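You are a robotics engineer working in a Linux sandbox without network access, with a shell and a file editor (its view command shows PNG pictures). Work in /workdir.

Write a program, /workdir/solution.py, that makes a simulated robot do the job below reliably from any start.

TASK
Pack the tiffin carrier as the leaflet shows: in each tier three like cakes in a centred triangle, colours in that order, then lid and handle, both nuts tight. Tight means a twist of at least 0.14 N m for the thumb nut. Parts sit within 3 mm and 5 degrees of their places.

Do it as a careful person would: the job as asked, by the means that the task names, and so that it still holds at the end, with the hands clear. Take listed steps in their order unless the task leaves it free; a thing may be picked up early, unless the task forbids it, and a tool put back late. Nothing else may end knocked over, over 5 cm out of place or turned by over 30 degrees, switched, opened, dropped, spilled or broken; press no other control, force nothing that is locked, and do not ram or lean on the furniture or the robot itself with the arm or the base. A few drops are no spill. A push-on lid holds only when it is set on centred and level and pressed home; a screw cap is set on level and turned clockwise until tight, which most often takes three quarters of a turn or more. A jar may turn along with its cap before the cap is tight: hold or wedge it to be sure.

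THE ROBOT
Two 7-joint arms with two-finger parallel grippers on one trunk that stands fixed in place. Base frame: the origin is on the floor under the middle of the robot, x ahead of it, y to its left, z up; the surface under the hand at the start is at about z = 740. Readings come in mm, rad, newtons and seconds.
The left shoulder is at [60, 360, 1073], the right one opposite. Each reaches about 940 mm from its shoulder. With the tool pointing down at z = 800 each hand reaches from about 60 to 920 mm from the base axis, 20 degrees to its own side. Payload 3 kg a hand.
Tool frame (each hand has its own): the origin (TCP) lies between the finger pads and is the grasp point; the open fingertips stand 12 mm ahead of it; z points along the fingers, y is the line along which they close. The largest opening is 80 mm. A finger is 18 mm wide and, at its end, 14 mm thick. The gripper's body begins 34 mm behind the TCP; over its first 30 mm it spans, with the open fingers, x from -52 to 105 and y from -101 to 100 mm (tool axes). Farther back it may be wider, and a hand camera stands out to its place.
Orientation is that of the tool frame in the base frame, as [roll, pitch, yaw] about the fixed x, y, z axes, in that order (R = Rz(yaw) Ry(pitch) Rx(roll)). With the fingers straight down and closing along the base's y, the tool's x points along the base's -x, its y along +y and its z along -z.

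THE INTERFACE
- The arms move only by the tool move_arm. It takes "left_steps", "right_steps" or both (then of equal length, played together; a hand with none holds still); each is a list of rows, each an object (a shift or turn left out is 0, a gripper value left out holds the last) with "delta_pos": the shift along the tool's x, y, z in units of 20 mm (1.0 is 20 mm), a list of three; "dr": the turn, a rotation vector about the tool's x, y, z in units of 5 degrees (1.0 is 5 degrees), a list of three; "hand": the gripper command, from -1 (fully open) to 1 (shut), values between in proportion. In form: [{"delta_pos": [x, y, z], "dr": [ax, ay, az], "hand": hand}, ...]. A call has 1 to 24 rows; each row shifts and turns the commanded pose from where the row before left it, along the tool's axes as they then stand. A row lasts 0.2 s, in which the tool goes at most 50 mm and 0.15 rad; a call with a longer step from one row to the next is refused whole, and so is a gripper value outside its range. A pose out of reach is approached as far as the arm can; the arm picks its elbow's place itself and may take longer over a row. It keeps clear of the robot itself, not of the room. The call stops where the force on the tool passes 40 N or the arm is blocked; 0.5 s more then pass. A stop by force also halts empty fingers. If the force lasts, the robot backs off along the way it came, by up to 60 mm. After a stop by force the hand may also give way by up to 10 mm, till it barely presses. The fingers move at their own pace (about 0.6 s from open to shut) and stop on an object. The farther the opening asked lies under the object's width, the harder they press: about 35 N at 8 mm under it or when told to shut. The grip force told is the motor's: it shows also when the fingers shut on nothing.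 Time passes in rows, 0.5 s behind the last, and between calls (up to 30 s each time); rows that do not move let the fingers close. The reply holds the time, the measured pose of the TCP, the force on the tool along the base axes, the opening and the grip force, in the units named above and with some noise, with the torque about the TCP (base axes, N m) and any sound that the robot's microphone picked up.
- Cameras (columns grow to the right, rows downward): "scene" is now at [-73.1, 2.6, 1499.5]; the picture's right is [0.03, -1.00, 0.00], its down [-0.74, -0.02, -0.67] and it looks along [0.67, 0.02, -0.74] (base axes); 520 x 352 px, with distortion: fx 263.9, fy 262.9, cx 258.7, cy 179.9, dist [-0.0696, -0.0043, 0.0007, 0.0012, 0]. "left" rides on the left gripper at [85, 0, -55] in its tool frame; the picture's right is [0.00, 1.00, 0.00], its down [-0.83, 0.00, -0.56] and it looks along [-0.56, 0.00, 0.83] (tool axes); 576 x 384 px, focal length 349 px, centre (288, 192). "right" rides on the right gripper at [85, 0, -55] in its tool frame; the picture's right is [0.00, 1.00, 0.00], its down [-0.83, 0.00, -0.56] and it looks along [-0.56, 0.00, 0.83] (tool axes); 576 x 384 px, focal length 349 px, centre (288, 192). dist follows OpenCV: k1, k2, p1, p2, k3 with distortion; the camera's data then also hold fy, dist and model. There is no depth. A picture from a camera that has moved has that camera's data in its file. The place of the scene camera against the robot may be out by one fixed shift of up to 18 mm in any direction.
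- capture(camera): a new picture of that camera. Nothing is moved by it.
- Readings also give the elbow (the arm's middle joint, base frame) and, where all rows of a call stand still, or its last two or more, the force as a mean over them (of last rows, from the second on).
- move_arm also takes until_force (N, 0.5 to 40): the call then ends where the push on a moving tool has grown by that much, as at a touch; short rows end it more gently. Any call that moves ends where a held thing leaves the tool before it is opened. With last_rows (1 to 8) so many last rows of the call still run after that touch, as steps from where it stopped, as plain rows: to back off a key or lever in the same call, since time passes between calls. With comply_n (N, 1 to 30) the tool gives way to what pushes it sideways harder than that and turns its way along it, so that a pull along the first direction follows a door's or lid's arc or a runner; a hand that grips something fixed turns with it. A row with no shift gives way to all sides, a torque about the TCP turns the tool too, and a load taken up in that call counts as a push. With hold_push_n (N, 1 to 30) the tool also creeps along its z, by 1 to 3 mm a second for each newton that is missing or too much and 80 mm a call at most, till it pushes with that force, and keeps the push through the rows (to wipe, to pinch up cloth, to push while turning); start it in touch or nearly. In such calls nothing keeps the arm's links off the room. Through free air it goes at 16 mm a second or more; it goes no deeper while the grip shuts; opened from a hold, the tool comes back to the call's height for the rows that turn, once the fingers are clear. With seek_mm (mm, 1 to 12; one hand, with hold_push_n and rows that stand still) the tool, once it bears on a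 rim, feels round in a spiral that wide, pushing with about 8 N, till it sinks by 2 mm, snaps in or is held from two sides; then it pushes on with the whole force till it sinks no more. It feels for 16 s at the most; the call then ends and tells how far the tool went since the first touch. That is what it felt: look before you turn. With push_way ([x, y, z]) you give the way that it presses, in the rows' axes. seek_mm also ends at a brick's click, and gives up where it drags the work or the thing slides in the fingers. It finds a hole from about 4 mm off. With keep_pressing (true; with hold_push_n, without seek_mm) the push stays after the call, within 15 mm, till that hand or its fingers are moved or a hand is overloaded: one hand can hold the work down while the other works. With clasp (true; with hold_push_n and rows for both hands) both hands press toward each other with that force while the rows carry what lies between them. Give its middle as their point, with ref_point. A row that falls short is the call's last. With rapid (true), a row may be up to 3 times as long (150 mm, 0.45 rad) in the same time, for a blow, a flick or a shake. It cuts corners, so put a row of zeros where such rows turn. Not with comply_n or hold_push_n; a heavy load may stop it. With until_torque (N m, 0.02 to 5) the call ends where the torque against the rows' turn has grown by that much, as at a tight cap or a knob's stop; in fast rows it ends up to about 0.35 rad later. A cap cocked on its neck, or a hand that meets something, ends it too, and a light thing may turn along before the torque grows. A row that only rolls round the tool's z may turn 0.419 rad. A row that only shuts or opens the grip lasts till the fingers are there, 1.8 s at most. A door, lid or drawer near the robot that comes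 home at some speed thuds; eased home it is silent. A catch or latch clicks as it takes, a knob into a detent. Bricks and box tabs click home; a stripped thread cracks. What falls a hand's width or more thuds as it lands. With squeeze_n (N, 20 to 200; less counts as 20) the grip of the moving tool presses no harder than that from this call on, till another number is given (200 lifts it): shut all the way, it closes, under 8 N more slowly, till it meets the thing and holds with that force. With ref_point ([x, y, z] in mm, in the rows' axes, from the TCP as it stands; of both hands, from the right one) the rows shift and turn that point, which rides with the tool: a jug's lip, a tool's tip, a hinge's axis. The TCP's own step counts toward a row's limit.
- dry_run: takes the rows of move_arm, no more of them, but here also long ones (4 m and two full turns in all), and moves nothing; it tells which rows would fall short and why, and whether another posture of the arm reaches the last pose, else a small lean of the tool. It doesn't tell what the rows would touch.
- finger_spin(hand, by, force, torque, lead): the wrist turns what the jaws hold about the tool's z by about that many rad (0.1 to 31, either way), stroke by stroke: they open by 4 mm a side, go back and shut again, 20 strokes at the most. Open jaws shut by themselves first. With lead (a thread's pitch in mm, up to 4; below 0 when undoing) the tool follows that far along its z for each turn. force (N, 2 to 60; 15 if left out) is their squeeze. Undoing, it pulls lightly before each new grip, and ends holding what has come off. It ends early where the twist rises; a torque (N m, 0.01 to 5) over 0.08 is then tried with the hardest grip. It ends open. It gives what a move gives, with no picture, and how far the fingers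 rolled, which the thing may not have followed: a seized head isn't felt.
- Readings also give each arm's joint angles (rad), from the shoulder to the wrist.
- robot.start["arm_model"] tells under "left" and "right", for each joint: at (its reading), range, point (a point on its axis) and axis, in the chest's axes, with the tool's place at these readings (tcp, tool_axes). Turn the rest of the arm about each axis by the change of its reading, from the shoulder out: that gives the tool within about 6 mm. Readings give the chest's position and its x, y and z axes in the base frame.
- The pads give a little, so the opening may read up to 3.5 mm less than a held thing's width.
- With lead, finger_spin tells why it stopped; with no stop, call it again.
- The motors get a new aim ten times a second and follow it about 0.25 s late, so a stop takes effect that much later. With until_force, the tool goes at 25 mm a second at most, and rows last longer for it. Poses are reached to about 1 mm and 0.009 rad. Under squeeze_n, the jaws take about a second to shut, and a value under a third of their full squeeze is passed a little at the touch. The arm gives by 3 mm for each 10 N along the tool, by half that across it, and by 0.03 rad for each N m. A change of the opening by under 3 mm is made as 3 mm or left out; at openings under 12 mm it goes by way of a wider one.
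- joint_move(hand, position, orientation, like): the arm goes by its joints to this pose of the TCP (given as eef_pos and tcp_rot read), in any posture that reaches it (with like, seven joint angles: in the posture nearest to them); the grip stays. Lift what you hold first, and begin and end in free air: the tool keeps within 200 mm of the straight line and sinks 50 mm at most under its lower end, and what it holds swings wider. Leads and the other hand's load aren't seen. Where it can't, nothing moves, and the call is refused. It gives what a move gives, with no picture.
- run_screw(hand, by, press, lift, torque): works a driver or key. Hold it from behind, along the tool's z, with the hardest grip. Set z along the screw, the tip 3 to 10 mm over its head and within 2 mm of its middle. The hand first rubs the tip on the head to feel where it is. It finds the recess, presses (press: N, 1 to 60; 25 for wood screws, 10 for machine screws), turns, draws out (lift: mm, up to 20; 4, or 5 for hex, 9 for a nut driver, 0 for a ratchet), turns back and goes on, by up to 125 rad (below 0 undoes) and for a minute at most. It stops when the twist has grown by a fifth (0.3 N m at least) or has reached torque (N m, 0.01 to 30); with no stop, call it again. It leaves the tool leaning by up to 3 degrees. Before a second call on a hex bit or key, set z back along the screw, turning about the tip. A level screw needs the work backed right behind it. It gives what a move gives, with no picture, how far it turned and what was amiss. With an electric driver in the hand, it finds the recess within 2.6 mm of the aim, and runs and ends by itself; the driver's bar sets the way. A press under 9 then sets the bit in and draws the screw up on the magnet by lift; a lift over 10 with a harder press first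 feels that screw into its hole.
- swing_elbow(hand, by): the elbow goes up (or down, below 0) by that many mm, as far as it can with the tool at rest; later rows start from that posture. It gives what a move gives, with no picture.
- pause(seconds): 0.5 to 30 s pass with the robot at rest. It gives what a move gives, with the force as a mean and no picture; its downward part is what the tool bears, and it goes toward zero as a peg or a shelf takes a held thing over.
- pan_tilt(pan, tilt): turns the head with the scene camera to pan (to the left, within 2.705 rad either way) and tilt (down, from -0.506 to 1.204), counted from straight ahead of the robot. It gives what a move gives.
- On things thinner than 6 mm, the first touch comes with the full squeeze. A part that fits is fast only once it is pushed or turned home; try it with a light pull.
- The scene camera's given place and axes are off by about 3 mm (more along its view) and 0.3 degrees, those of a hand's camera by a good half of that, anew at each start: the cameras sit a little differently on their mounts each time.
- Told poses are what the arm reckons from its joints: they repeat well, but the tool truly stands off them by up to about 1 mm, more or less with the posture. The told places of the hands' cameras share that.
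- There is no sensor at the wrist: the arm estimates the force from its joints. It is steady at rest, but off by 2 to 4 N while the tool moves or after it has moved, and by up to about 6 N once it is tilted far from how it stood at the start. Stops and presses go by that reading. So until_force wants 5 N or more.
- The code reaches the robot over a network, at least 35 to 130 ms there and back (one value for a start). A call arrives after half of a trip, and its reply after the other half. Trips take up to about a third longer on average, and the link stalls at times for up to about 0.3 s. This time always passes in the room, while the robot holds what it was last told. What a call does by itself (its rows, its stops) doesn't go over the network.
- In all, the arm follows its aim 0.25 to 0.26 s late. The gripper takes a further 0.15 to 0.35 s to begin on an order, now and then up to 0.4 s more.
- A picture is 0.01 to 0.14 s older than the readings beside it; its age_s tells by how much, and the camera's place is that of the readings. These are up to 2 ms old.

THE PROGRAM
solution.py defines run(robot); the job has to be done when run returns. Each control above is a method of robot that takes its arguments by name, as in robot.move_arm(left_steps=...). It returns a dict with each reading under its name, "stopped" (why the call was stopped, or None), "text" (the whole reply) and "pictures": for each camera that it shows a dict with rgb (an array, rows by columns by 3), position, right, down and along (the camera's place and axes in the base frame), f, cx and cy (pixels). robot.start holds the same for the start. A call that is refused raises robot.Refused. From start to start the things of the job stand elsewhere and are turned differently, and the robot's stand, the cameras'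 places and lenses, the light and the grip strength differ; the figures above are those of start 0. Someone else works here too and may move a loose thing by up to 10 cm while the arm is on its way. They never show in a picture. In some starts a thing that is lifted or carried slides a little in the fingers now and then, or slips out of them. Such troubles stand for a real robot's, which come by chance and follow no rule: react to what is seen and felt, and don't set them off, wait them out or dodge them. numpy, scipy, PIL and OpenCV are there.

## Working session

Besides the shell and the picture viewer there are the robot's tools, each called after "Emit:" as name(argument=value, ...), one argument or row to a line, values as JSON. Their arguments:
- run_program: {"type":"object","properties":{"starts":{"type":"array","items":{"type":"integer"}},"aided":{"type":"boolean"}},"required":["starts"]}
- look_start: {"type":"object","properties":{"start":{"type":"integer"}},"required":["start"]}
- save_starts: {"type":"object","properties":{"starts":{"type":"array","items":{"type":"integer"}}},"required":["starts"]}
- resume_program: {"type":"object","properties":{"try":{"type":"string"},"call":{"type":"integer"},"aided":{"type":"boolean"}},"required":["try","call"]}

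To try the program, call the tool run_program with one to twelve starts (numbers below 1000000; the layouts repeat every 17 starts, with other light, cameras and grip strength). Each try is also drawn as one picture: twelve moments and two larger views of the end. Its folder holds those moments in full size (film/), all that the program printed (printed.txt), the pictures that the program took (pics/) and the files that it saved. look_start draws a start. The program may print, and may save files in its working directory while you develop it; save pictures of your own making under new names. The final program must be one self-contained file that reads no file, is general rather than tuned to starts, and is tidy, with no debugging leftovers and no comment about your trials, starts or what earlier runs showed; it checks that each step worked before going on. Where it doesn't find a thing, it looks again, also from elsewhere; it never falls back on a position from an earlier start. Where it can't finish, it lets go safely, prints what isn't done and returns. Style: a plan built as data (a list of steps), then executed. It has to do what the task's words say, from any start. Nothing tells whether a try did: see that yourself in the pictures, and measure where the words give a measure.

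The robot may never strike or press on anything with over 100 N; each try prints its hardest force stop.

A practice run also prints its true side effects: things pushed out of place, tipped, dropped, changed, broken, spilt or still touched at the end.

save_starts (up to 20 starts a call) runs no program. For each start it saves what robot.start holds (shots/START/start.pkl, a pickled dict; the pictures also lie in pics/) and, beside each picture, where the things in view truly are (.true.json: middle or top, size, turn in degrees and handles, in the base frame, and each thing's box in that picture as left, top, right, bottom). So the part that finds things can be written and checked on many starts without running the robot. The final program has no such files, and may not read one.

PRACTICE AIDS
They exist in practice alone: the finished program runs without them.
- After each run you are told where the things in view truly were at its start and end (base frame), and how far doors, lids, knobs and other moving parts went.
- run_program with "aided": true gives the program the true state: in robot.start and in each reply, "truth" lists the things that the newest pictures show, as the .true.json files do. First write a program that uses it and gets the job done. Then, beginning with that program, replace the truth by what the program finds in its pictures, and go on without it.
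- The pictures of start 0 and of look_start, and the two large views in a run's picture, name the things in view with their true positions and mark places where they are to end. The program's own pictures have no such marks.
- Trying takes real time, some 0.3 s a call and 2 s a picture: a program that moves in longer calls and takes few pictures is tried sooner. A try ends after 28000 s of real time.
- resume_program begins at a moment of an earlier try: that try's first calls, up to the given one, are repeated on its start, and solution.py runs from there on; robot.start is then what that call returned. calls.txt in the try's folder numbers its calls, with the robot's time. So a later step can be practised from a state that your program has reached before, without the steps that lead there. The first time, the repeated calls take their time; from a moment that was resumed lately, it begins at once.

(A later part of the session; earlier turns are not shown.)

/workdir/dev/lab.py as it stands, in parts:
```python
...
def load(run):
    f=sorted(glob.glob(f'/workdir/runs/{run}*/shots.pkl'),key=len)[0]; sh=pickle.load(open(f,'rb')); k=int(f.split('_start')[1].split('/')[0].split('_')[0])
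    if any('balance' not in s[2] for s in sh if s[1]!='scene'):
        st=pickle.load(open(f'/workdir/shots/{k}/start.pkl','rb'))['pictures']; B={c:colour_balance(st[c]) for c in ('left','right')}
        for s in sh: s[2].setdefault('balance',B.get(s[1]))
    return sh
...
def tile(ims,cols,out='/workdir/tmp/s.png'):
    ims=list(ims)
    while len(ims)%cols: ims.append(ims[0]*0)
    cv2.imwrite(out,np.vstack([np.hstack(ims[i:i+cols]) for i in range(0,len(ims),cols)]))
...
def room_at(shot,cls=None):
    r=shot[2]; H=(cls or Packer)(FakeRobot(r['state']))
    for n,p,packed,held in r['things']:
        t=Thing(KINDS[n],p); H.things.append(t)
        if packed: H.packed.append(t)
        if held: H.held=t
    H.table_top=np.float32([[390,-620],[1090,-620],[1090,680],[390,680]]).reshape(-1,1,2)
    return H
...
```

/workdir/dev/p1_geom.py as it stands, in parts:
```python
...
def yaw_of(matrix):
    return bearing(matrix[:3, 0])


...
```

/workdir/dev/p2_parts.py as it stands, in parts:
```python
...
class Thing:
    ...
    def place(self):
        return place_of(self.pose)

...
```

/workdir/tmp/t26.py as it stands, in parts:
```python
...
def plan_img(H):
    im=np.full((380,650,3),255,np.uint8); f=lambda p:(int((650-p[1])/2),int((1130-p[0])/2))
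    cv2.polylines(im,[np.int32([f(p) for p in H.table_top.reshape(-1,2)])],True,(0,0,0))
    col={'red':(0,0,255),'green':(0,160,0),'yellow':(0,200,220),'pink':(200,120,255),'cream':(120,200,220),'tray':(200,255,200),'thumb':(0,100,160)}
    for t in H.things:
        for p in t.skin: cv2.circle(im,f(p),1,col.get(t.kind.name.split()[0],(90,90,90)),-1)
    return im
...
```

```bash
cd /workdir && cat dev/p7_pack.py
```

```text
# ---------------------------------------------------------------- packing

# How far a thing may be off in a fit: a part of the carrier, one just set down, one in the hand.
NUDGED, JUST_SET, CAKE_SET = (1.5, 0.4, 0.1, 0.5), (3, 2, 1, 2), (3, 0.02, 0.1, 1)
IN_HAND, CAKE_IN_HAND = (2, 2, 1.5, 3), (0.02, 3, 0.1, 1)
THREADING_TRIES = [(0, 0, 0), (0, 0, 0), (1.3, 0, 0), (-1.3, 0, 0), (0, 1.3, 0), (0, -1.3, 0)]
STROKE, TIGHT, TIGHT_ENOUGH = 114.0, 0.2, 0.16


def levelled(matrix):
    return pose(place_of(matrix), yaw_of(matrix))


class Packer(Hands):
    """Builds the carrier up, one part at a time."""

    def find_parts(self):
        for shift in ((0, 0, 0), (-40, 60, -30), (30, -70, 10)):
            self.survey(vec(*shift))
            if self.packed:
                self.find_carrier()
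            if not self.missing():
                return
        raise Trouble('not found: ' + ', '.join(self.missing()))

    def ready_frame(self):
        self.make_room()
        frame = self.one(FRAME)
        for arm in self.arms:
            if not arm.mount.any():
                self.calibrate(arm)
        if toward(yaw_of(frame.pose) + 90)[0] < 0:
            frame.pose = frame.pose @ pose(yaw=180)
        self.packed = [frame]

    def find_carrier(self):
        """Finds the carrier anew, and any cake that has fallen into its top tier."""
        top = self.carrier()[-1]
        arm = self.nearest_arm(top.place)
        views = [self.look_at(arm, top.place + 30 * UP, 300, aside * arm.sign, -25) for aside in (10, -80)]
        chart = Chart(views, top.place - 200, top.place + 200)
        found = next(self.recognise(top.kind, chart, self.others(*self.packed), top.place[2]), None)
        if found:
            self.follow(top, found.pose)
        for kind in CAKES if top.kind in TIERS else ():
            for cake in self.recognise(kind, chart, self.things, top.place[2] + TIER_FLOOR):
                if kind.name in self.missing() and level_distance(cake.place, top.place) < 50:
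                    self.things.append(cake)
                    self.packed.append(cake)
        self.inspect(arm)

    def recover(self):
        """Frees both hands and takes stock afresh; an empty frame may have to be drawn near again."""
        self.restlessness = 3.0
        self.withdraw()
        unfilled = len(self.packed) == 1
        if unfilled:
            self.packed = []
        self.find_parts()
        if unfilled:
            self.ready_frame()

    def carrier(self):
        """The parts by which the carrier's place is told: the frame, and the topmost big part on it."""
        parts = [thing for thing in self.packed if thing.kind in (*TIERS, LID, HANDLE)]
        return [self.one(FRAME)] + sorted(parts, key=lambda part: part.place[2])[-1:]

    def follow(self, part, where, but=()):
        """Shifts and turns the packed things over the table so that this part comes to `where`."""
        turn = wrap(yaw_of(where) - yaw_of(part.pose), 180) if part.kind.period else 0
        change = pose(place_of(where) * (1, 1, 0), turn) @ pose(-part.place * (1, 1, 0))
        for thing in self.packed:
            if thing not in but:
                thing.pose = change @ thing.pose

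    def fit_carrier(self, views, fresh=()):
        """Measures the carrier anew, together with fresh parts that have just been set on it."""
        parts = [part for part in self.carrier() if part not in fresh]
        frame, top, trial = parts[0], parts[-1], Thing(parts[-1].kind, parts[-1].pose)
        search(trial, views[:1], self.others(top), side=7)
        if norm(trial.place - top.place) > 1.2:
            self.follow(top, trial.pose)
        if top.kind is HANDLE and len(views) > 1:
            fit({top: JUST_SET}, views, self.others(top), view_spread=0.2)
            self.follow(frame, top.pose, but=self.others(frame))
            search(frame, views, self.others(frame), side=1.5, yaw=1)
        for thing in fresh:
            if thing.kind in CAKES:
                self.ground(thing)
            search(thing, views[:1], self.others(thing), side=6)
        freedom = {**dict.fromkeys(parts, NUDGED), **{thing: CAKE_SET if thing.kind in CAKES else JUST_SET for thing in fresh}}
        before = Thing(top.kind, top.pose)
        fit(freedom, views, self.others(*freedom), view_spread=0.2)
        self.follow(before, top.pose, but=freedom)
        LOG('carrier', self.arms[0], *freedom)  # DEV
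        if not top.confirmed:
            raise Trouble('the carrier is not where it was')

    def inspect(self, arm, fresh=()):
        top = self.carrier()[-1].place * (1, 1, 0.5) + (TABLE + ROD_TOP) / 2 * UP
        self.fit_carrier([self.look_at(arm, top, 230, aside * arm.sign, -22) for aside in (10, -80)], fresh)

    def sight_load(self, arm):
        """Measures how the load sits in the fingers; returns the view and how far the load had tipped."""
        self.check_grip(arm)
        view, load = arm.look(), arm.load
        kept, slid = Thing(load.kind, load.pose), Thing(load.kind, load.pose)
        search_in_hand(slid, view, GRIPS[load.kind].play)
        for trial in (kept, slid):
            fit({trial: CAKE_IN_HAND if load.kind in CAKES else IN_HAND}, [view])
        best = slid if slid.seen > 1.15 * kept.seen else kept
        LOG('sight', arm, load, kept, slid)  # DEV
        if not best.confirmed:
            raise Trouble(f'the {load.kind.name} cannot be made out in the hand')
        tipped = math.degrees(norm(twist_between(load.pose, best.pose)[3:]))
        load.pose = best.pose
        arm.take_up(load)
        return view, tipped

    def thread(self, arm, over_seat):
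        """Gets the load's holes over the tips of the rods, taking aim anew and a little aside after each miss."""
        load = arm.load
        meeting = ROD_TOP - (EAR_UNDER if load.kind in TIERS else 0)

        def sunk():
            return arm.place[2] < over_seat(meeting - 2)[2, 3]

        for aside in THREADING_TRIES:
            aside = carried(pose(yaw=heading_of(arm.pose)), aside)
            arm.settle(shifted(over_seat(meeting + 7), aside), within=0.45)
            LOG('aligned', arm, twist_between(arm.pose, over_seat(meeting + 7)) * [1, 1, 1, 57, 57, 57])  # DEV
            caught = arm.press(shifted(over_seat(meeting - 7), aside), 6 if load.kind is NUT else 8, stride=2)
            level = self.sight_load(arm)[1] < 2.5
            LOG('engaged', arm, caught, load)  # DEV
            if level and load.kind is not NUT and not caught:
                return
            if level and load.kind is NUT and caught:
                if not sunk():
                    # A turn under a light push lets the nut find the thread, which then holds it.
                    turned = arm.pose @ pose(yaw=math.copysign(40, arm.wrist_turn(arm.pose)))
                    arm.play(arm.rows(turned, stride=16) + [{}], hold_push_n=6)
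                    LOG('twisted', arm, load)  # DEV
                if sunk():
                    return
            arm.move(over_seat(meeting + 18), stride=8)
            self.fit_carrier([self.sight_load(arm)[0]])
        raise Trouble(f'the {load.kind.name} does not go onto the rods')

    def put(self, arm, base, seat):
        """Brings the load over its seat, aligns it by sight and lowers it there."""
        load, frame = arm.load, self.one(FRAME)

        def over_seat(height):
            goal = levelled(base.pose) @ seat
            return raised(goal, frame.place[2] + height - goal[2, 3]) @ inverse(arm.hold)

        self.travel(arm, over_seat(ROD_TOP + 18))
        self.fit_carrier([self.sight_load(arm)[0]])
        if load.kind.period or load.kind is NUT:
            self.thread(arm, over_seat)
        else:
            arm.settle(over_seat(ROD_TOP + 4), within=0.8)
            arm.move(over_seat(base.place[2] - frame.place[2] + TIER_RIM + 12), stride=15)
            self.fit_carrier([self.sight_load(arm)[0]])
        if load.kind is not NUT:
            self.lower(arm, levelled(base.pose) @ seat)
        LOG('seated', arm, carried(inverse(base.pose), load.place))  # DEV
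        self.let_go(arm)
        load.pose = levelled(base.pose) @ pose(place_of(seat))
        self.packed.append(load)

    def bring(self, things, base, seats):
        """Takes the handiest of these things to the handiest of these seats; returns the arm that did it."""
        kind = things[0].kind

        def way_from(where, thing, seat):
            return self.transfer(thing, where, [levelled(base.pose) @ pose(seat)], GRIPS[kind].fine)

        def direct_way(thing, seat):
            return None if self.on_tray_edge(thing) else way_from(thing.pose, thing, seat)

        thing, seat = min(itertools.product(things, seats), key=lambda pair: getattr(direct_way(*pair), 'cost', np.inf))
        for _ in range(4):
            way = direct_way(thing, seat)
            if way and (kind.period or kind is NUT):
                self.inspect(way.arm)
            way = way and self.take(thing, lambda: direct_way(thing, seat))
            if way:
                self.packed = [other for other in self.packed if other is not thing]
                self.lift(way.arm)
                self.put(way.arm, base, pose(seat, yaw_of(way.goal) - yaw_of(base.pose)))
                return way.arm
            if thing in self.packed:
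                break
            LOG('staging', self.arms[0], thing)  # DEV
            self.clear_way(thing)
            if not direct_way(thing, seat):
                self.set_aside(thing, suits=lambda spot: way_from(spot, thing, seat))
        raise Trouble(f'no arm can pack the {kind.name}')

    def fill(self, kind, base_kind, seats):
        """Brings things of a kind to their seats on the base until each seat is seen to be filled."""
        base, tries = self.one(base_kind), Counter()

        def sits(thing, seat):
            miss = carried(inverse(levelled(base.pose)), thing.place) - seat
            tolerance = 1.8 if kind in CAKES and not tries[thing] else 2.5
            return thing.confirmed and norm(miss[:2]) < tolerance and abs(miss[2]) < 2.5 and tilt_of(thing.pose) < 3

        placed = self.packed_of(kind)
        if placed:
            self.inspect(self.nearest_arm(base.place), placed)
        for _ in range(len(seats) + 5):
            strays = [thing for thing in placed if not any(sits(thing, seat) for seat in seats)]
            empty = [seat for seat in seats if not any(sits(thing, seat) for thing in placed)]
            LOG('fill', self.arms[0], kind.name, [np.round(carried(inverse(levelled(base.pose)), t.place), 1).tolist() for t in placed], len(strays))  # DEV
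            if not empty:
                return
            if strays:
                empty = [min(empty, key=lambda seat: norm(carried(base.pose, seat) - strays[0].place))]
                tries[strays[0]] += 1
            arm = self.bring(strays[:1] or self.loose(kind), base, empty)
            placed = self.packed_of(kind)
            self.inspect(arm, placed)
        raise Trouble(f'a {kind.name} does not stay in its place')

    def sight_nut(self, arm, nut, tool):
        """Measures a nut, and the carrier that may have turned along with it; returns its height over the handle."""
        views, handle, known = [], self.one(HANDLE), nut.place
        for turn in (STROKE, 0):
            self.travel(arm, raised(tool @ pose(yaw=turn), 45))
            views.append(arm.look())
        search(nut, views, side=7)
        turned = Thing(HANDLE, shifted(handle.pose, nut.place - known))
        search(turned, views, [nut], yaw=30, pivot=nut.place)
        search(turned, views, [nut], side=2, yaw=1)
        fit({nut: (3, 5, 1, 1), turned: JUST_SET}, views, view_spread=0.2)
        LOG('nut', arm, nut, turned)  # DEV
        if not nut.confirmed:
            self.packed.remove(nut)
        if not (nut.confirmed and turned.confirmed):
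            raise Trouble('the thumb nut is not seen on its rod')
        self.follow(handle, turned.pose, but=[nut])
        return nut.place[2] - turned.place[2] - BAR_TOP

    def screw_down(self, arm, nut, grasp, turns):
        """Turns a nut stroke by stroke until it stalls twice running; after so many turns it must be down."""
        start, turned, stalls = nut.pose, 0.0, 0
        while stalls < 2:
            if turned > turns + 2:
                raise Trouble('the thumb nut does not grow tight')
            arm.move(grasp())
            reply = arm.call('finger_spin', hand=arm.side, by=math.radians(STROKE), lead=THREAD_PITCH,
                             torque=TIGHT if turned < turns + 0.5 else TIGHT_ENOUGH)
            LOG('stroke', arm, reply['fingers rolled'], reply['stopped'])  # DEV
            if reply['stopped'] and 'twist' not in reply['stopped']:
                raise Trouble(f'the thumb nut cannot be turned: {reply["stopped"]}')
            stalls = stalls + 1 if reply['stopped'] else 0
            turned += reply['fingers rolled'] / math.tau
            nut.pose = raised(start, -THREAD_PITCH * min(turned, turns - 1))

    def fasten(self, x):
        """Sets a nut on the rod at x and turns it tight, in strokes that keep the fingers off the handle."""
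        frame = self.one(FRAME)

        def nut_on_rod():
            rod = carried(frame.pose, (x, 0, 0))
            return next((nut for nut in self.packed_of(NUT) if level_distance(nut.place, rod) < 20), None)

        def stroke_start(heading):
            return tool_pose(nut.place + NUT_GRIP * UP, heading + STROKE / 2)

        if not nut_on_rod():
            self.bring(self.loose(NUT), frame, [vec(x, 0, NUT_START)])
        nut = nut_on_rod()
        arm, heading = max(itertools.product(self.arms, (yaw_of(frame.pose), yaw_of(frame.pose) + 180)),
                           key=lambda way: min(way[0].ease(stroke_start(way[1] - turn)) for turn in (0, STROKE / 2, STROKE)))
        grasp = functools.partial(stroke_start, heading)
        self.make_way_for(arm)
        arm.set_gap(GRIPS[NUT].opened)
        height = self.sight_nut(arm, nut, grasp())
        arm.settle(raised(grasp(), 15), within=0.8)
        if arm.press(grasp(), 8):
            raise Trouble('the fingers met something above the thumb nut')
        arm.settle(grasp())
        self.screw_down(arm, nut, grasp, height / THREAD_PITCH)
        arm.move(raised(arm.pose, 45), stride=12)
        if self.sight_nut(arm, nut, grasp()) > 2.5:
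            raise Trouble('the thumb nut is not down on the handle')
```

```bash
cd /workdir && ls runs | tail -8; cat dev/lab.py tmp/v.py tmp/ed.py; cat runs/045_start20/printed.txt | tail -20; grep -n "" runs/045_start20/notes.txt | cut -c1-200 | head -80
```

```text
044_start19
044_start22
044_start24
044_start29
045_start20
045_start21
045_start41
045_start46
import sys,pickle,glob,os
sys.path.insert(0,'/workdir/dev')
for f in sorted(glob.glob('/workdir/dev/p[0-9]_*.py')): exec(compile(open(f).read(),f,'exec'))
np.set_printoptions(suppress=True,precision=2,linewidth=170)
def load(run):
    f=sorted(glob.glob(f'/workdir/runs/{run}*/shots.pkl'),key=len)[0]; sh=pickle.load(open(f,'rb')); k=int(f.split('_start')[1].split('/')[0].split('_')[0])
    if any('balance' not in s[2] for s in sh if s[1]!='scene'):
        st=pickle.load(open(f'/workdir/shots/{k}/start.pkl','rb'))['pictures']; B={c:colour_balance(st[c]) for c in ('left','right')}
        for s in sh: s[2].setdefault('balance',B.get(s[1]))
    return sh
NOM=np.eye(4); _a=math.atan2(85,125); NOM[:3]=np.c_[[0,1,0],[-math.cos(_a),0,-math.sin(_a)],[-math.sin(_a),0,math.cos(_a)],[85,0,-55]]
def view(s,mount=None):
    tag,c,r=s; mount=r.get('mount',np.zeros(6)) if mount is None else mount; p=r['pictures'][c]
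    told=np.eye(4); told[:3]=np.c_[p['right'],p['down'],p['along'],p['position']]
    gap=r['state'][c+'_finger_gap'] if 'state' in r else 80
    return View(p,told@inverse(NOM),gap,mount,r['balance'])
def draw(v,bodies,screens=(),zoom=2,fitted=True,crop=None):
    im=np.clip(v.rgb[...,::-1],0,255).astype(np.uint8); im=cv2.resize(im,None,fx=zoom,fy=zoom,interpolation=cv2.INTER_CUBIC)
    cam=v.camera
    if fitted and hasattr(v,'fitted'): v.camera=v.fitted
    sol=list(bodies)+list(screens); allp=[]
    for b in bodies:
        P,T,W=v.edges_of(b,sol)
        if not len(P): continue
        X=carried(b.pose,P); t,n,tr=v.find_edges(X,T@b.pose[:3,:3].T,W,1.5); uv=v.project(X); allp.append(uv)
        ok=(np.abs(((t-uv)*n).sum(1))<1)&(tr>.3)
        for u,o in zip(uv,ok): cv2.circle(im,tuple(((u+.5)*zoom*16-8).astype(int)),10,(255,0,0) if o else (0,0,255),-1,cv2.LINE_AA,4)
    v.camera=cam
    if crop and allp:
        a=np.vstack(allp); c=(a.min(0)+a.max(0))/2*zoom; h=(a.max(0)-a.min(0)).max()/2*zoom+12*zoom
        M=np.array([[1,0,h-c[0]],[0,1,h-c[1]]])*(crop/2/h); im=cv2.warpAffine(im,M,(crop,crop),flags=cv2.INTER_LINEAR)
    return np.ascontiguousarray(im[::-1,::-1])
def tile(ims,cols,out='/workdir/tmp/s.png'):
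    ims=list(ims)
    while len(ims)%cols: ims.append(ims[0]*0)
    cv2.imwrite(out,np.vstack([np.hstack(ims[i:i+cols]) for i in range(0,len(ims),cols)]))
def desc(b): return '%s yaw %.2f tilt %.2f sup %.2f n %d'%(place_of(b.pose),yaw_of(b.pose),tilt_of(b.pose),b.support,b.seen)
def groups(items):
    """items: (body, views). Per edge group: least-squares outward and upward offset in mm."""
    G={}
    for b,views in items:
        for v in views:
            cam=v.camera; v.camera=v.fitted
            for k,e in enumerate(b.kind.edges(carried(inverse(b.pose),v.eye))):
                if not len(e.points): continue
                X=carried(b.pose,e.points); s=v.shows(X,[b])
                if s.sum()<2: continue
                X=X[s]; T=e.tangents[s]@b.pose[:3,:3].T; t,n,tr=v.find_edges(X,T,np.tile(e.tint,(len(X),1)),2.5); uv=v.project(X)
                out=np.cross(T,UP); vert=norm(out)<.3
                out[vert]=np.cross(T,v.eye-X)[vert]; out=unit(out)
                G.setdefault(k,[]).append(np.c_[((v.project(X+out)-uv)*n).sum(1),((v.project(X+UP)-uv)*n).sum(1),((t-uv)*n).sum(1),tr])
            v.camera=cam
    for k,g in G.items():
        g=np.vstack(g); x=np.zeros(2)
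        for c in (2,1,.7,.5,.5,.5):
            w=g[:,3]/(1+((g[:,2]-g[:,:2]@x)/c)**2)**2
            x=np.linalg.solve(g[:,:2].T@(g[:,:2]*w[:,None])+np.eye(2)*.05,g[:,:2].T@(w*g[:,2]))
        r=g[:,2]-g[:,:2]@x; ok=(np.abs(r)<1)&(g[:,3]>.3)
        print(' group',k,'n',len(g),'out %.2f up %.2f'%tuple(x),'inl %.2f rms %.2f'%(ok.mean(),np.sqrt((r[ok]**2).mean()) if ok.any() else 0))
def survey_shots(k): return load(f'{"009" if k<9 else "010"}_start{k}')
def true_things(shots):
    out=[]
    for s in shots:
        for t in s[2].get('truth',[]):
            if not any(u['name']==t['name'] and norm(np.subtract(u['centre'],t['centre']))<12 for u in out): out.append(t)
    return out
KEY={'frame':'frame','green tier':'tier','pink tier':'tier','cream tier':'tier','lid':'lid','handle':'handle','thumb nut':'nut','red cake':'ang','green cake':'pandan','yellow cake':'apam'}
def match(thing,T):
    c=[t for t in T if KEY.get(thing.kind.name,'#') in t['name']]
    if not c: return None
    t=min(c,key=lambda t:norm(vec(*t['centre'][:2])-thing.place[:2]))
    return np.r_[thing.place[:2]-t['centre'][:2],thing.place[2]-(t['centre'][2]-t['size'][2]/2),wrap(yaw_of(thing.pose)-t['yaw'],180) if thing.kind.period else 0]
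KINDS={k.name:k for k in STOCK}
class FakeRobot:
    def __init__(s,state):
        s.start={'chest position':[0,0,1073],'pictures':{c:{'rgb':np.zeros((8,8,3),np.uint8)} for c in ('left','right')},**state}
def room_at(shot,cls=None):
    r=shot[2]; H=(cls or Packer)(FakeRobot(r['state']))
    for n,p,packed,held in r['things']:
        t=Thing(KINDS[n],p); H.things.append(t)
        if packed: H.packed.append(t)
        if held: H.held=t
    H.table_top=np.float32([[390,-620],[1090,-620],[1090,680],[390,680]]).reshape(-1,1,2)
    return H
def LOG(*a): pass
exec(open('/workdir/dev/lab.py').read())
sh=load(sys.argv[1]); ims=[]
for i in eval(sys.argv[2]):
    H=room_at(sh[i]); v=view(sh[i]); things=[t for t in H.things if t.kind.edges] if len(sys.argv)>5 else []
    im=draw(v,things,zoom=float(sys.argv[4])); cv2.putText(im,str(i),(5,25),0,.8,(0,255,255),2); ims.append(im)
tile(ims,int(sys.argv[3]))
def sub(f,a,b):
    f='/workdir/dev/'+f; s=open(f).read(); assert s.count(a)==1,(f,a[:60],s.count(a)); open(f,'w').write(s.replace(a,b))
def between(f,a,z,b):
    f='/workdir/dev/'+f; s=open(f).read(); assert s.count(a)==1,(f,a[:60],s.count(a)); i=s.index(a); j=s.index(z,i+1) if z else len(s); open(f,'w').write(s[:i]+b+s[j:])
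stand the frame within reach: there is no way to fetch the green tier
stand the frame within reach: there is no way to fetch the lid
stand the frame within reach: there is no way to fetch the lid
stand the frame within reach: there is no way to fetch the lid
stand the frame within reach: there is no way to fetch the lid
Not done: stand the frame within reach, green tier onto the rods, three red cakes, pink tier onto the rods, three green cakes, cream tier onto the rods, three yellow cakes, lid, handle, first thumb nut, second thumb nut
1:[9] 62s l under gap 80.1 grip 0.0 Fz -0.2 handle [614.08  96.86 739.97] yaw 91.6 in hand [-1.01 -0.24 77.63] tilt 0.0 sup 0.98/953
2:        handle [615.07  96.82 739.5 ] yaw 91.6 in hand [-2.01 -0.31 78.09] tilt 0.0 sup 1.00/236
3:[9] 69s l taken gap 74.1 grip 40.1 Fz 0.6 handle [614.66  96.84 740.  ] yaw 91.6 in hand [-0.19  0.24 26.2 ] tilt 0.0 sup 0.98/953
4:        5.13
5:[11] 95s l under gap 51.9 grip 0.1 Fz -0.8 yellow cake [545.89  72.62 740.03] yaw -0.0 in hand [-0.15  0.52 72.46] tilt 0.0 sup 1.00/128
6:        yellow cake [547.8   73.68 740.01] yaw 0.0 in hand [ 0.57  2.58 72.47] tilt 0.0 sup 1.00/72
7:[11] 104s l taken gap 32.7 grip 2.6 Fz 0.9 yellow cake [547.    73.03 740.  ] yaw -0.0 in hand [ 0.26 -0.46 21.9 ] tilt 0.0 sup 1.00/128
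8:        0.46
9:[13] 125s l under gap 23.7 grip 0.1 Fz 0.7 frame [760.54  93.21 740.06] yaw 92.0 in hand [-0.12 62.92 70.34] tilt 0.1 sup 0.91/1238
10:        frame [763.35  93.95 740.25] yaw 92.1 in hand [ 1.44 65.37 70.16] tilt 0.0 sup 0.90/173
11:[13] 131s l taken gap 3.9 grip 40.9 Fz -0.2 frame [762.1  93.6 740. ] yaw 92.0 in hand [ 0.91 62.78 20.5 ] tilt 0.1 sup 0.91/1238
12:        2.68
13:TROUBLE 151.9 there is no way to fetch the green tier
14:TROUBLE 209.5 there is no way to fetch the lid
15:TROUBLE 265.3 there is no way to fetch the lid
16:TROUBLE 321.1 there is no way to fetch the lid
17:TROUBLE 377.2 there is no way to fetch the lid
```

```bash
cd /workdir && cat dev/sim.py tmp/t25.py tmp/t26.py
```

```text
exec(open('/workdir/dev/lab.py').read())
import time
class Bot:
    class Refused(Exception): pass
    def __init__(s,state):
        s.start={'chest position':[0,0,1073],'pictures':{c:{'rgb':np.zeros((8,8,3),np.uint8)} for c in ('left','right')},**state}
        s.r=dict(s.start); s.r['time']=0; s.H=None; s.worst=(99,''); s.events=[]
        for c,y in (('left',520),('right',-520)): s.set(c,tool_pose((450,y,1110))); s.r[c+'_finger_gap']=80; s.r[c+'_grip_force']=0
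        s.start=dict(s.r)
    def set(s,c,p): s.r[c+'_eef_pos']=place_of(p); s.r[c+'_tcp_rot']=Rotation.from_matrix(p[:3,:3]).as_euler('xyz')
    def pause(s,seconds): s.r['time']+=seconds+.5; return dict(s.r,stopped=None)
    def move_arm(s,**a):
        c='left' if 'left_steps' in a else 'right'; arm=s.H.arms[c=='right']; p=arm.pose; rows=a[c+'_steps']; assert len(rows)<=24
        cloud=s.H.cloud(arm.load,s.H.target) if s.check else None
        for r in rows:
            if 'hand' in r:
                g=40-40*r['hand']; t=s.H.target
                if t and norm(t.place-arm.place)<80 and g<sum(GRIPS[t.kind].held)/2+.1: s.r[c+'_finger_gap']=sum(GRIPS[t.kind].held)/2; s.r[c+'_grip_force']=2
                else: s.r[c+'_finger_gap']=g; s.r[c+'_grip_force']=0
                s.r['time']+=.5
            if 'dr' in r:
                d=np.array(r['delta_pos'])*20; w=np.radians(np.array(r['dr'])*5); assert norm(d)<50 and norm(w)<.15,(d,w)
                p=p@nudged(np.eye(4),np.r_[d,w])
                if arm.ease(p)<-4: s.set(c,p); return dict(s.r,stopped='out of reach %.0f at %s turn %.0f'%(arm.ease(p),place_of(p),arm.wrist_turn(p)))
                if s.check:
                    k=s.H.clearance(arm,p,s.r[c+'_finger_gap'],cloud,10)
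                    if k<s.worst[0]: s.worst=(round(k,1),s.H.doing,place_of(p))
            s.r['time']+=.3 if 'until_force' in a else .2
        s.r['time']+=.6; s.set(c,p); return dict(s.r,stopped=None)
Arm.look=lambda self:None
Arm.press=lambda self,target,force,stride=3:(self.move(target if target[2,3]>self.place[2]-15.5 and False else target,stride),False)[1]
class Sim(Packer):
    target=None; doing=''
    def locate(s,arm,thing):
        s.target=None; s.look_at(arm,thing.place+10*UP,190+1.2*thing.kind.radius,30*arm.sign,-26); s.target=thing; s.doing=thing.kind.name
    def hover(s,way,thing,view): s.travel(way.arm,raised(way.tool,50)); way.arm.set_gap(way.gap); return True
    def fit_carrier(s,views,fresh=()):
        for t in fresh: t.support,t.seen=1,100
    def sight_load(s,arm): return None,0
    def thread(s,arm,over_seat): arm.move(over_seat(176 if arm.load.kind is NUT else 170 if arm.load.kind is HANDLE else 140),8)
    def sight_nut(s,arm,nut,tool):
        s.target=nut; s.doing='spin'
        for turn in (STROKE,0): s.travel(arm,raised(tool@pose(yaw=turn),45))
        return 1
    def screw_down(s,arm,nut,grasp,turns): arm.set_gap(36); arm.move(grasp()@pose(yaw=STROKE)); arm.move(grasp())
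    def lower(s,arm,goal): arm.move(goal@inverse(arm.hold),8)
    def calibrate(s,arm):
        for aside,lean in ((80,-12),(0,15),(0,-25),(-90,-12),(-175,-12)): s.look_at(arm,s.one(FRAME).place+60*UP,270,aside*arm.sign,lean)
        arm.mount=arm.mount+1e-6
    def drag_frame(s,d):
        p=s.one(FRAME).place; t=time.time(); super().drag_frame(d); d.move.any() and s.robot.events.append('DRAG%s'%d.move[:2])
    def set_aside(s,thing,*a,**k):
        p=thing.place; super().set_aside(thing,*a,**k); s.robot.events.append('%s%s>%s'%(thing.kind.name,p[:2].astype(int),thing.place[:2].astype(int)))
def make(k,check=True,jiggle=None):
    things,top,state=pickle.load(open(f'/workdir/tmp/layout{k}.pkl','rb'))
    b=Bot(state); b.check=check; H=Sim(b); H.robot=b; b.H=H; H.table_top=top
    H.things=[Thing(KINDS[n],p) for n,p in things]
    for t in H.things:
        if t.kind in CAKES: H.ground(t)
    return H
exec(open('/workdir/dev/sim.py').read())
for k in eval(sys.argv[1]):
    H=make(k,len(sys.argv)>2); t0=time.time(); msg='ok'
    try:
        for step in PLAN[1:]: step.action(H,*step.arguments)
    except Trouble as e: msg='FAIL %s %s'%(e,H.target.place if H.target else '')
    print(k,msg,'%.0fs cpu %.0fs'%(H.robot.r['time'],time.time()-t0),H.robot.worst,' '.join(H.robot.events),flush=True)
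    if msg!='ok': pickle.dump([(t.kind.name,t.pose,t in H.packed) for t in H.things],open(f'/workdir/tmp/fail{k}.pkl','wb'))
exec(open('/workdir/dev/sim.py').read())
def failed(k):
    H=make(k); H.things=[]
    for n,p,pk in pickle.load(open(f'/workdir/tmp/fail{k}.pkl','rb')):
        H.things.append(Thing(KINDS[n],p)); 
        if pk: H.packed.append(H.things[-1])
    return H
def plan_img(H):
    im=np.full((380,650,3),255,np.uint8); f=lambda p:(int((650-p[1])/2),int((1130-p[0])/2))
    cv2.polylines(im,[np.int32([f(p) for p in H.table_top.reshape(-1,2)])],True,(0,0,0))
    col={'red':(0,0,255),'green':(0,160,0),'yellow':(0,200,220),'pink':(200,120,255),'cream':(120,200,220),'tray':(200,255,200),'thumb':(0,100,160)}
    for t in H.things:
        for p in t.skin: cv2.circle(im,f(p),1,col.get(t.kind.name.split()[0],(90,90,90)),-1)
    return im
if __name__=='__main__':
  ims=[]
  for k,name,xy in eval(sys.argv[1]):
    H=failed(k); t=min(H.loose(KINDS[name]),key=lambda t:norm(t.place[:2]-xy)); g=GRIPS[t.kind]; cloud=H.cloud(t); ims.append(plan_img(H))
    print(k,name,'yaw %.0f'%yaw_of(t.pose),'frame',H.one(FRAME).place,'leaflet',H.one(LEAFLET).place,'spots',[len(list(H.free_spots(t,a))) for a in ([H.nearest_arm(t.place)],H.arms)], 'picks',len(list(H.picks(t,t.pose,g.fine+g.rough))))
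    for arm in H.arms:
        R=[]
        for gi,grasp in enumerate(g.fine+g.rough):
            for turn in range(0,360,t.kind.period or 10):
                tool=t.pose@pose(yaw=turn)@grasp; e=min(arm.ease(tool),arm.ease(raised(tool,60)))
                if e>-15:
                    w=min(H.others(t),key=lambda o:H.clearance(arm,tool,g.opened,o.skin,12))
                    R.append((min(e-5,H.clearance(arm,tool,g.opened,cloud,12)),gi,round(wrap(heading_of(tool))),round(tilt_of(tool)),round(e),round(arm.forearm_clearance(tool,cloud),1) ,w.kind.name))
        print('   ',arm.side,str([(round(r[0],1),*r[1:]) for r in sorted(R)[::-1][:4]]).replace('np.float64',''))
  tile(ims,2)
```

```bash
cd /workdir && cat > tmp/t50.py <<'EOF'
exec(open('/workdir/tmp/t26.py').read().split("if __name__")[0])
sh=load('045_start20'); ims=[]
for i in (8,13,14,len(sh)-1):
    H=room_at(sh[i]); ims.append(plan_img(H)); print(i,[(t.kind.name,t.place[:2].round().tolist(),round(yaw_of(t.pose))) for t in H.things])
tile(ims,2)
EOF
python3 tmp/t50.py; cut -c1-220 runs/045_start20/log.txt | sed -n '60,110p'; grep -n "^3 " tmp/a.txt tmp/b.txt; cat tmp/a.txt tmp/b.txt
```

```text
8 [('tray', [622.0, -186.0], 0), ('leaflet', [954.0, 156.0], 2), ('frame', [761.0, 93.0], 92), ('lid', [598.0, 306.0], 0), ('handle', [615.0, 96.0], 92), ('green tier', [810.0, 328.0], 4), ('pink tier', [850.0, -155.0], -7), ('cream tier', [787.0, 560.0], 79), ('thumb nut', [743.0, -317.0], 0), ('thumb nut', [897.0, 168.0], 0), ('red cake', [607.0, -65.0], 0), ('red cake', [524.0, -188.0], 0), ('red cake', [540.0, -93.0], 0), ('green cake', [600.0, -176.0], 0), ('green cake', [806.0, -273.0], 0), ('green cake', [871.0, 21.0], 0), ('yellow cake', [598.0, -344.0], 0), ('yellow cake', [754.0, -379.0], 0), ('yellow cake',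 [546.0, 71.0], 0)]
13 [('tray', [622.0, -186.0], 0), ('leaflet', [954.0, 156.0], 2), ('frame', [761.0, 93.0], 92), ('lid', [598.0, 306.0], 0), ('handle', [640.0, 460.0], 137), ('green tier', [810.0, 328.0], 4), ('pink tier', [850.0, -155.0], -7), ('cream tier', [787.0, 560.0], 79), ('thumb nut', [743.0, -317.0], 0), ('thumb nut', [897.0, 168.0], 0), ('red cake', [607.0, -65.0], 0), ('red cake', [524.0, -188.0], 0), ('red cake', [540.0, -93.0], 0), ('green cake', [600.0, -176.0], 0), ('green cake', [806.0, -273.0], 0), ('green cake', [871.0, 21.0], 0), ('yellow cake', [598.0, -344.0], 0), ('yellow cake', [754.0, -379.0], 0), ('yellow cake', [540.0, 60.0], 10)]
14 [('tray', [622.0, -186.0], 0), ('leaflet', [954.0, 156.0], 2), ('frame', [642.0, 94.0], 92), ('lid', [598.0, 306.0], 0), ('handle', [640.0, 460.0], 137), ('green tier', [810.0, 328.0], 4), ('pink tier', [850.0, -155.0], -7), ('cream tier', [787.0, 560.0], 79), ('thumb nut', [743.0, -317.0], 0), ('thumb nut', [897.0, 168.0], 0), ('red cake', [607.0, -65.0], 0), ('red cake', [524.0, -188.0], 0), ('red cake', [540.0, -93.0], 0), ('green cake', [600.0, -176.0], 0), ('green cake', [806.0, -273.0], 0), ('green cake', [871.0, 21.0], 0), ('yellow cake', [598.0, -344.0], 0), ('yellow cake', [754.0, -379.0], 0), ('yellow cake', [540.0, 60.0], 10)]
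51 [('tray', [622.0, -186.0], 0), ('leaflet', [954.0, 154.0], 2), ('frame', [641.0, 94.0], 94), ('lid', [654.0, 270.0], 0), ('handle', [640.0, 462.0], 136), ('green tier', [810.0, 328.0], 4), ('pink tier', [850.0, -155.0], -7), ('cream tier', [787.0, 560.0], 79), ('thumb nut', [743.0, -317.0], 0), ('thumb nut', [897.0, 168.0], 0), ('red cake', [607.0, -65.0], 0), ('red cake', [524.0, -188.0], 0), ('red cake', [540.0, -93.0], 0), ('green cake', [600.0, -176.0], 0), ('green cake', [806.0, -273.0], 0), ('green cake', [871.0, 21.0], 0), ('yellow cake', [598.0, -344.0], 0), ('yellow cake', [754.0, -379.0], 0), ('yellow cake', [539.0, 58.0], 0)]
[13] 139.8 l move_arm n5   -> [582.2 112.6 805.1] h -108.2 t 0.3 F [ 0.2 -0.4 -0.2] M [ 0.01  0.07 -0.02] gap 24.0 grip 0.1  <left joints allow a turn about the tool's z of: [2.793, -4.189]>
[13] 140.9 l move_arm n2   -> [582.2 112.1 838.9] h -108.2 t 0.3 F [-0.4  0.   0. ] M [-0.02 -0.01 -0.04] gap 24.0 grip 0.1  <left joints allow a turn about the tool's z of: [2.793, -4.189]>
[13] 145.4 l move_arm n20   -> [651.   94.3 960.2] h 5.4 t 25.7 F [ 0.2 -0.6 -0.1] M [ 0.1  -0.03 -0.13] gap 24.0 grip 0.0  <left joints allow a turn about the tool's z of: [4.538, -1.745]>
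[13] 147.2 l move_arm n2 [80.0]  -> [651.3  94.5 959.8] h 5.4 t 26.2 F [-0.1 -0.8  0.3] M [ 0.06 -0.01 -0.07] gap 79.8 grip 0.1  <left joints allow a turn about the tool's z of: [4.538, -1.745]>
[14] 151.9 l move_arm n8   -> [768.4 306.  952. ] h 27.5 t 9.9 F [-0.7 -0.3 -0.1] M [-0.08 -0.07  0.04] gap 79.8 grip 0.0  <left joints allow a turn about the tool's z of: [4.363, -1.745]>
[15] 157.7 l move_arm n12   -> [ 449.8  518.6 1109.9] h 0.0 t 0.2 F [-0.5 -0.5 -0.3] M [-0.02  0.    0.13] gap 79.8 grip 0.1  <left joints allow a turn about the tool's z of: [4.189, -2.618]>
[15] 159.4 l move_arm n2 [80.0]  -> [ 448.6  519.3 1110.1] h 0.1 t 0.2 F [-0.7 -0.1 -0.3] M [-0.04 -0.16  0.17] gap 79.8 grip 0.1  <left joints allow a turn about the tool's z of: [4.189, -2.618]>
[15] 160.9 l move_arm n4   -> [ 470.1  449.8 1104.5] h -0.3 t 18.1 F [0.2 0.1 0.8] M [-0.07 -0.01 -0.06] gap 79.8 grip 0.1  <left joints allow a turn about the tool's z of: [3.491, -2.269]>
[16] 163.0 l move_arm n7   -> [ 700.7  451.3 1104.3] h 0.1 t 8.3 F [-0.6  0.6 -0.3] M [-0.16 -0.02  0.09] gap 79.8 grip 0.0  <left joints allow a turn about the tool's z of: [3.665, -2.269]>
[17] 165.6 l move_arm n9   -> [ 680.3  169.9 1105.2] h 0.3 t 7.8 F [-1.2 -0.4 -0.5] M [ 0.09 -0.18  0.07] gap 79.8 grip 0.0  <left joints allow a turn about the tool's z of: [4.014, -1.92]>
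[18] 167.6 l move_arm n7   -> [ 469.6  171.3 1105.5] h 0.1 t 17.9 F [-0.5 -0.3 -0.5] M [-0.03 -0.1  -0.08] gap 79.8 grip 0.1  <left joints allow a turn about the tool's z of: [4.014, -1.745]>
[19] 170.2 l move_arm n10   -> [ 451.5  519.3 1108.9] h -0.3 t 0.2 F [-0.1 -1.  -0.1] M [0.07 0.04 0.02] gap 79.8 grip 0.1  <left joints allow a turn about the tool's z of: [4.189, -2.443]>
[19] 171.2 r move_arm n2 [80.0]  -> [ 450.5 -520.5 1108.5] h 0.2 t 0.5 F [0.3 0.7 1. ] M [ 0.02  0.06 -0.04] gap 80.1 grip 0.1  <right joints allow a turn about the tool's z of: [2.618, -4.189]>
[19] 173.7 r move_arm n6   -> [ 470.5 -360.1 1104.7] h -0.0 t 18.0 F [1.4 0.9 1.6] M [-0.01  0.09  0.  ] gap 80.1 grip 0.0  <right joints allow a turn about the tool's z of: [2.094, -3.665]>
[20] 175.9 r move_arm n7   -> [ 699.1 -360.3 1106.1] h 0.0 t 7.9 F [ 1.   0.6 -0.1] M [0.03 0.12 0.  ] gap 80.1 grip 0.0  <right joints allow a turn about the tool's z of: [2.094, -3.665]>
[21] 178.4 r move_arm n9   -> [ 680.6  -80.6 1104. ] h 0.1 t 7.9 F [-0.1 -0.4  0.3] M [-0.05  0.07  0.01] gap 80.1 grip 0.1  <right joints allow a turn about the tool's z of: [1.745, -4.189]>
[22] 181.2 r move_arm n7   -> [ 470.2  -79.3 1106.9] h -0.2 t 17.9 F [1.6 0.5 0. ] M [ 0.02  0.24 -0.17] gap 80.1 grip 0.1  <right joints allow a turn about the tool's z of: [1.571, -4.014]>
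[23] 205.6 r move_arm n13   -> [ 451.  -520.1 1107.5] h -0.1 t 0.6 F [1.2 0.2 1.2] M [0.04 0.14 0.15] gap 80.1 grip 0.0  <right joints allow a turn about the tool's z of: [2.443, -4.189]>
[23] 206.5 r move_arm n2   -> [ 449.7 -519.7 1109.6] h 0.4 t 0.2 F [-0.1  0.7  1.1] M [0.05 0.16 0.2 ] gap 80.1 grip 0.0  <right joints allow a turn about the tool's z of: [2.443, -4.189]>
[23] 209.5 l move_arm n11   -> [666.5 275.  927.9] h 21.3 t 26.0 F [-1.1 -0.2 -0.3] M [ 0.04 -0.19  0.12] gap 79.8 grip 0.1  <left joints allow a turn about the tool's z of: [4.712, -1.92]>
[24] 213.8 l move_arm n11   -> [ 449.9  520.4 1109.2] h 0.1 t 0.3 F [-0.4 -0.5  0. ] M [-0.01  0.    0.08] gap 79.8 grip 0.0  <left joints allow a turn about the tool's z of: [4.189, -2.443]>
[24] 214.8 l move_arm n2 [80.0]  -> [ 450.2  520.2 1109. ] h 0.1 t 0.3 F [-0.3 -0.7  0.1] M [ 0.02 -0.02  0.05] gap 79.8 grip 0.1  <left joints allow a turn about the tool's z of: [4.189, -2.443]>
[24] 216.2 l move_arm n4   -> [ 469.9  450.1 1105.6] h 0.0 t 17.8 F [-1.2 -0.1 -1.5] M [-0.11 -0.13  0.09] gap 79.8 grip 0.0  <left joints allow a turn about the tool's z of: [4.538, -2.269]>
[25] 218.2 l move_arm n7   -> [ 700.4  449.9 1104.2] h -0.0 t 8.0 F [-1.4 -0.6  0.2] M [-0.05 -0.13  0.04] gap 79.8 grip 0.0  <left joints allow a turn about the tool's z of: [3.491, -2.618]>
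[26] 220.8 l move_arm n9   -> [ 680.1  169.7 1104.6] h 0.0 t 8.0 F [-0.8  0.6  0.3] M [-0.11 -0.16 -0.02] gap 79.8 grip 0.1  <left joints allow a turn about the tool's z of: [4.014, -1.92]>
[27] 223.0 l move_arm n7   -> [ 469.7  171.1 1105.3] h 0.2 t 17.8 F [-0.1 -0.8 -1.7] M [ 0.05  0.02 -0.07] gap 79.8 grip 0.1  <left joints allow a turn about the tool's z of: [4.014, -1.745]>
[28] 225.6 l move_arm n10   -> [ 451.8  520.7 1110.7] h -0.1 t 0.3 F [-0.3 -0.2 -0.1] M [0.06 0.04 0.  ] gap 79.8 grip 0.1  <left joints allow a turn about the tool's z of: [4.189, -2.443]>
[28] 226.6 r move_arm n2 [80.0]  -> [ 450.  -519.7 1110.2] h 0.4 t 0.2 F [ 0.9 -0.4  1. ] M [ 0.08  0.16 -0.08] gap 80.1 grip 0.2  <right joints allow a turn about the tool's z of: [2.443, -4.189]>
[28] 228.5 r move_arm n6   -> [ 470.6 -359.8 1104.5] h 0.0 t 17.8 F [ 1.1  1.2 -0.9] M [ 0.    0.14 -0.09] gap 80.1 grip 0.0  <right joints allow a turn about the tool's z of: [2.094, -4.712]>
[29] 230.5 r move_arm n7   -> [ 700.  -360.7 1104.8] h 0.1 t 8.3 F [1.1 0.3 0.2] M [-0.01  0.31 -0.1 ] gap 80.1 grip 0.1  <right joints allow a turn about the tool's z of: [2.269, -3.665]>
[30] 233.1 r move_arm n9   -> [ 681.5  -79.6 1105. ] h -0.2 t 7.9 F [-0.3 -0.5  1.1] M [ 0.04 -0.14 -0.2 ] gap 80.1 grip 0.1  <right joints allow a turn about the tool's z of: [1.745, -4.189]>
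[31] 235.3 r move_arm n7   -> [ 469.6  -80.9 1104.5] h -0.0 t 17.7 F [0.7 1.  0.3] M [ 0.07  0.03 -0.11] gap 80.1 grip 0.1  <right joints allow a turn about the tool's z of: [1.571, -4.014]>
[32] 262.4 r move_arm n12   -> [ 450.  -519.8 1109.4] h 0.2 t 0.3 F [0.9 0.5 0. ] M [0.02 0.23 0.04] gap 80.1 grip 0.0  <right joints allow a turn about the tool's z of: [2.443, -4.189]>
[32] 265.3 l move_arm n11   -> [666.8 274.8 928.6] h 21.4 t 25.9 F [ 0.1 -0.1 -1.5] M [ 0.05  0.07 -0.04] gap 79.8 grip 0.1  <left joints allow a turn about the tool's z of: [4.189, -1.92]>
[33] 270.3 l move_arm n11   -> [ 450.6  521.1 1109.8] h -0.2 t 0.2 F [-0.6  0.3 -0.9] M [-0.18 -0.06  0.1 ] gap 79.8 grip 0.2  <left joints allow a turn about the tool's z of: [4.189, -2.443]>
[33] 271.3 l move_arm n2 [80.0]  -> [ 450.9  520.9 1109.8] h -0.1 t 0.2 F [-0.4  0.4 -0.7] M [-0.21 -0.06  0.09] gap 79.8 grip 0.1  <left joints allow a turn about the tool's z of: [4.189, -2.443]>
[33] 272.7 l move_arm n4   -> [ 469.7  449.7 1104.7] h -0.0 t 18.0 F [-0.3 -0.1 -0.1] M [0.   0.02 0.07] gap 79.8 grip 0.0  <left joints allow a turn about the tool's z of: [4.538, -2.269]>
[34] 274.7 l move_arm n7   -> [ 699.7  450.5 1104.1] h 0.0 t 8.1 F [-0.5 -1.  -0.9] M [ 0.   -0.03  0.05] gap 79.8 grip 0.1  <left joints allow a turn about the tool's z of: [3.491, -2.443]>
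[35] 277.2 l move_arm n9   -> [ 679.9  169.7 1104.6] h -0.0 t 8.0 F [ 0.5 -0.7 -0.4] M [0.05 0.12 0.09] gap 79.8 grip 0.0  <left joints allow a turn about the tool's z of: [4.014, -1.92]>
[36] 279.2 l move_arm n7   -> [ 469.5  169.9 1105.2] h 0.1 t 17.7 F [-0.1 -0.6 -0.2] M [ 0.   -0.07 -0.07] gap 79.8 grip 0.0  <left joints allow a turn about the tool's z of: [4.014, -1.571]>
[37] 281.9 l move_arm n10   -> [ 450.8  520.9 1109.7] h -0.2 t 0.3 F [-0.5 -0.9 -0.1] M [ 0.1  -0.06  0.06] gap 79.8 grip 0.3  <left joints allow a turn about the tool's z of: [4.189, -2.443]>
[37] 282.8 r move_arm n2 [80.0]  -> [ 450.1 -519.4 1109.4] h 0.2 t 0.2 F [1.4 0.6 1.4] M [0.   0.34 0.02] gap 80.1 grip 0.1  <right joints allow a turn about the tool's z of: [2.443, -4.189]>
[37] 284.8 r move_arm n6   -> [ 470.4 -360.1 1104.8] h 0.0 t 18.0 F [ 1.3  0.9 -0.1] M [ 0.03  0.26 -0.09] gap 80.1 grip 0.1  <right joints allow a turn about the tool's z of: [2.094, -3.84]>
[38] 286.8 r move_arm n7   -> [ 700.3 -360.6 1103.9] h -0.1 t 8.1 F [ 0.5  1.3 -0.1] M [-0.14  0.08  0.  ] gap 80.1 grip 0.1  <right joints allow a turn about the tool's z of: [2.269, -3.665]>
[39] 289.4 r move_arm n9   -> [ 680.1  -79.9 1105.3] h -0.3 t 7.8 F [ 0.  -0.2  0.5] M [-0.04  0.02 -0.11] gap 80.1 grip 0.1  <right joints allow a turn about the tool's z of: [1.745, -4.189]>
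[40] 291.5 r move_arm n7   -> [ 470.3  -81.2 1104.6] h 0.3 t 18.0 F [0.7 0.9 0.2] M [0.08 0.26 0.01] gap 80.1 grip 0.1  <right joints allow a turn about the tool's z of: [1.571, -4.014]>
[41] 318.1 r move_arm n12   -> [ 449.4 -520.1 1112. ] h 0.1 t 0.4 F [1.  0.3 0.8] M [0.11 0.08 0.05] gap 80.1 grip 0.1  <right joints allow a turn about the tool's z of: [2.443, -4.189]>
[41] 321.1 l move_arm n11   -> [667.5 275.7 928.2] h 21.4 t 26.0 F [-1.4  0.4 -0.5] M [-0.25 -0.15 -0.01] gap 79.8 grip 0.1  <left joints allow a turn about the tool's z of: [4.189, -1.92]>
[42] 325.8 l move_arm n11   -> [ 449.7  519.7 1111.1] h 0.1 t 0.2 F [ 0.4  0.  -0.8] M [-0.1   0.04  0.07] gap 79.8 grip 0.0  <left joints allow a turn about the tool's z of: [4.189, -2.443]>
[42] 326.8 l move_arm n2 [80.0]  -> [ 449.8  519.6 1111.1] h 0.1 t 0.2 F [ 0.1 -0.2 -0.6] M [-0.09  0.    0.08] gap 79.8 grip 0.1  <left joints allow a turn about the tool's z of: [4.189, -2.443]>
[42] 328.3 l move_arm n4   -> [ 470.   449.5 1104.4] h -0.1 t 17.8 F [ 0.   0.3 -0.4] M [-0.11  0.04 -0.09] gap 79.8 grip 0.0  <left joints allow a turn about the tool's z of: [4.538, -2.094]>
tmp/b.txt:2:3 ok 1228s cpu 198s (99, '') green tier[809 325]>[620 480] DRAG[ 15. 135.] handle[614  94]>[619 180] red cake[608 -64]>[639  59] green cake[871  22]>[600  20] handle[619 180]>[799 400] red cake[639  59]>[560 140] DRAG[-105. -105.] thumb nut[896 168]>[779 359] red cake[540 -92]>[579 459] pink tier[ 849 -155]>[ 820 -119] yellow cake[ 600 -344]>[540  20]
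0 ok 856s cpu 120s (99, '') thumb nut[ 743 -331]>[659 -99] thumb nut[858 352]>[760 360]
2 ok 954s cpu 93s (99, '') handle[576 -10]>[740 420] DRAG[-45.  30.] thumb nut[ 793 -150]>[ 719 -379] red cake[818 -46]>[799 -99] thumb nut[861 336]>[759 340]
4 ok 1027s cpu 96s (99, '') handle[567  36]>[759 440] DRAG[-60.  15.] green tier[720 196]>[800 239] green cake[831  15]>[660 319] red cake[ 514 -456]>[ 540 -540] yellow cake[ 891 -298]>[ 739 -260] thumb nut[893 335]>[760 340]
6 ok 965s cpu 88s (99, '') handle[566  53]>[740 379] DRAG[-30.   0.] green cake[ 672 -446]>[ 759 -440] thumb nut[880 468]>[760 440] thumb nut[ 869 -296]>[ 499 -280]
8 ok 882s cpu 123s (99, '') red cake[796  64]>[740 199] yellow cake[ 652 -165]>[720 200]
10 ok 911s cpu 95s (99, '') red cake[ 485 -265]>[700 220] green cake[ 555 -468]>[ 539 -540] yellow cake[491 -99]>[500 -59]
12 ok 927s cpu 74s (99, '') handle[590 118]>[660 400] DRAG[-105.   30.] red cake[ 700 -310]>[ 659 -500] thumb nut[890 -63]>[ 780 -180]
14 ok 931s cpu 115s (99, '') red cake[ 493 -349]>[500   0] pink tier[ 749 -127]>[720 279] green cake[ 611 -274]>[680 260] yellow cake[ 519 -445]>[ 660 -159]
16 ok 872s cpu 106s (99, '') green cake[ 540 -289]>[ 640 -180] yellow cake[ 399 -397]>[ 639 -180]
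1 ok 851s cpu 115s (99, '') handle[525  44]>[560 440] DRAG[-90.  15.]
3 ok 1228s cpu 198s (99, '') green tier[809 325]>[620 480] DRAG[ 15. 135.] handle[614  94]>[619 180] red cake[608 -64]>[639  59] green cake[871  22]>[600  20] handle[619 180]>[799 400] red cake[639  59]>[560 140] DRAG[-105. -105.] thumb nut[896 168]>[779 359] red cake[540 -92]>[579 459] pink tier[ 849 -155]>[ 820 -119] yellow cake[ 600 -344]>[540  20]
5 ok 881s cpu 125s (99, '') green cake[ 530 -313]>[ 680 -100] thumb nut[771  -8]>[739 320]
7 ok 858s cpu 103s (99, '') DRAG[-45.   0.] yellow cake[ 498 -399]>[620 240]
9 ok 981s cpu 120s (99, '') lid[574 363]>[579 440] handle[559 164]>[700 299] green cake[482 216]>[480 239] DRAG[-105.   30.] thumb nut[876 101]>[759 280] thumb nut[ 840 -212]>[ 740 -220]
11 ok 977s cpu 204s (99, '') DRAG[ 0. 30.] red cake[ 447 -285]>[720 200] yellow cake[ 608 -327]>[ 460 -100] thumb nut[749 -52]>[ 740 -260] thumb nut[642 124]>[600 200]
13 ok 891s cpu 95s (99, '') handle[587 142]>[580 239] green cake[680  16]>[700 440] DRAG[-90. -60.]
15 ok 996s cpu 80s (99, '') handle[623  51]>[639 340] DRAG[-75.  45.] red cake[ 861 -105]>[ 759 -379] green cake[ 711 -460]>[ 720 -539] green cake[ 590 -451]>[ 599 -540] thumb nut[873 340]>[760 339]
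```

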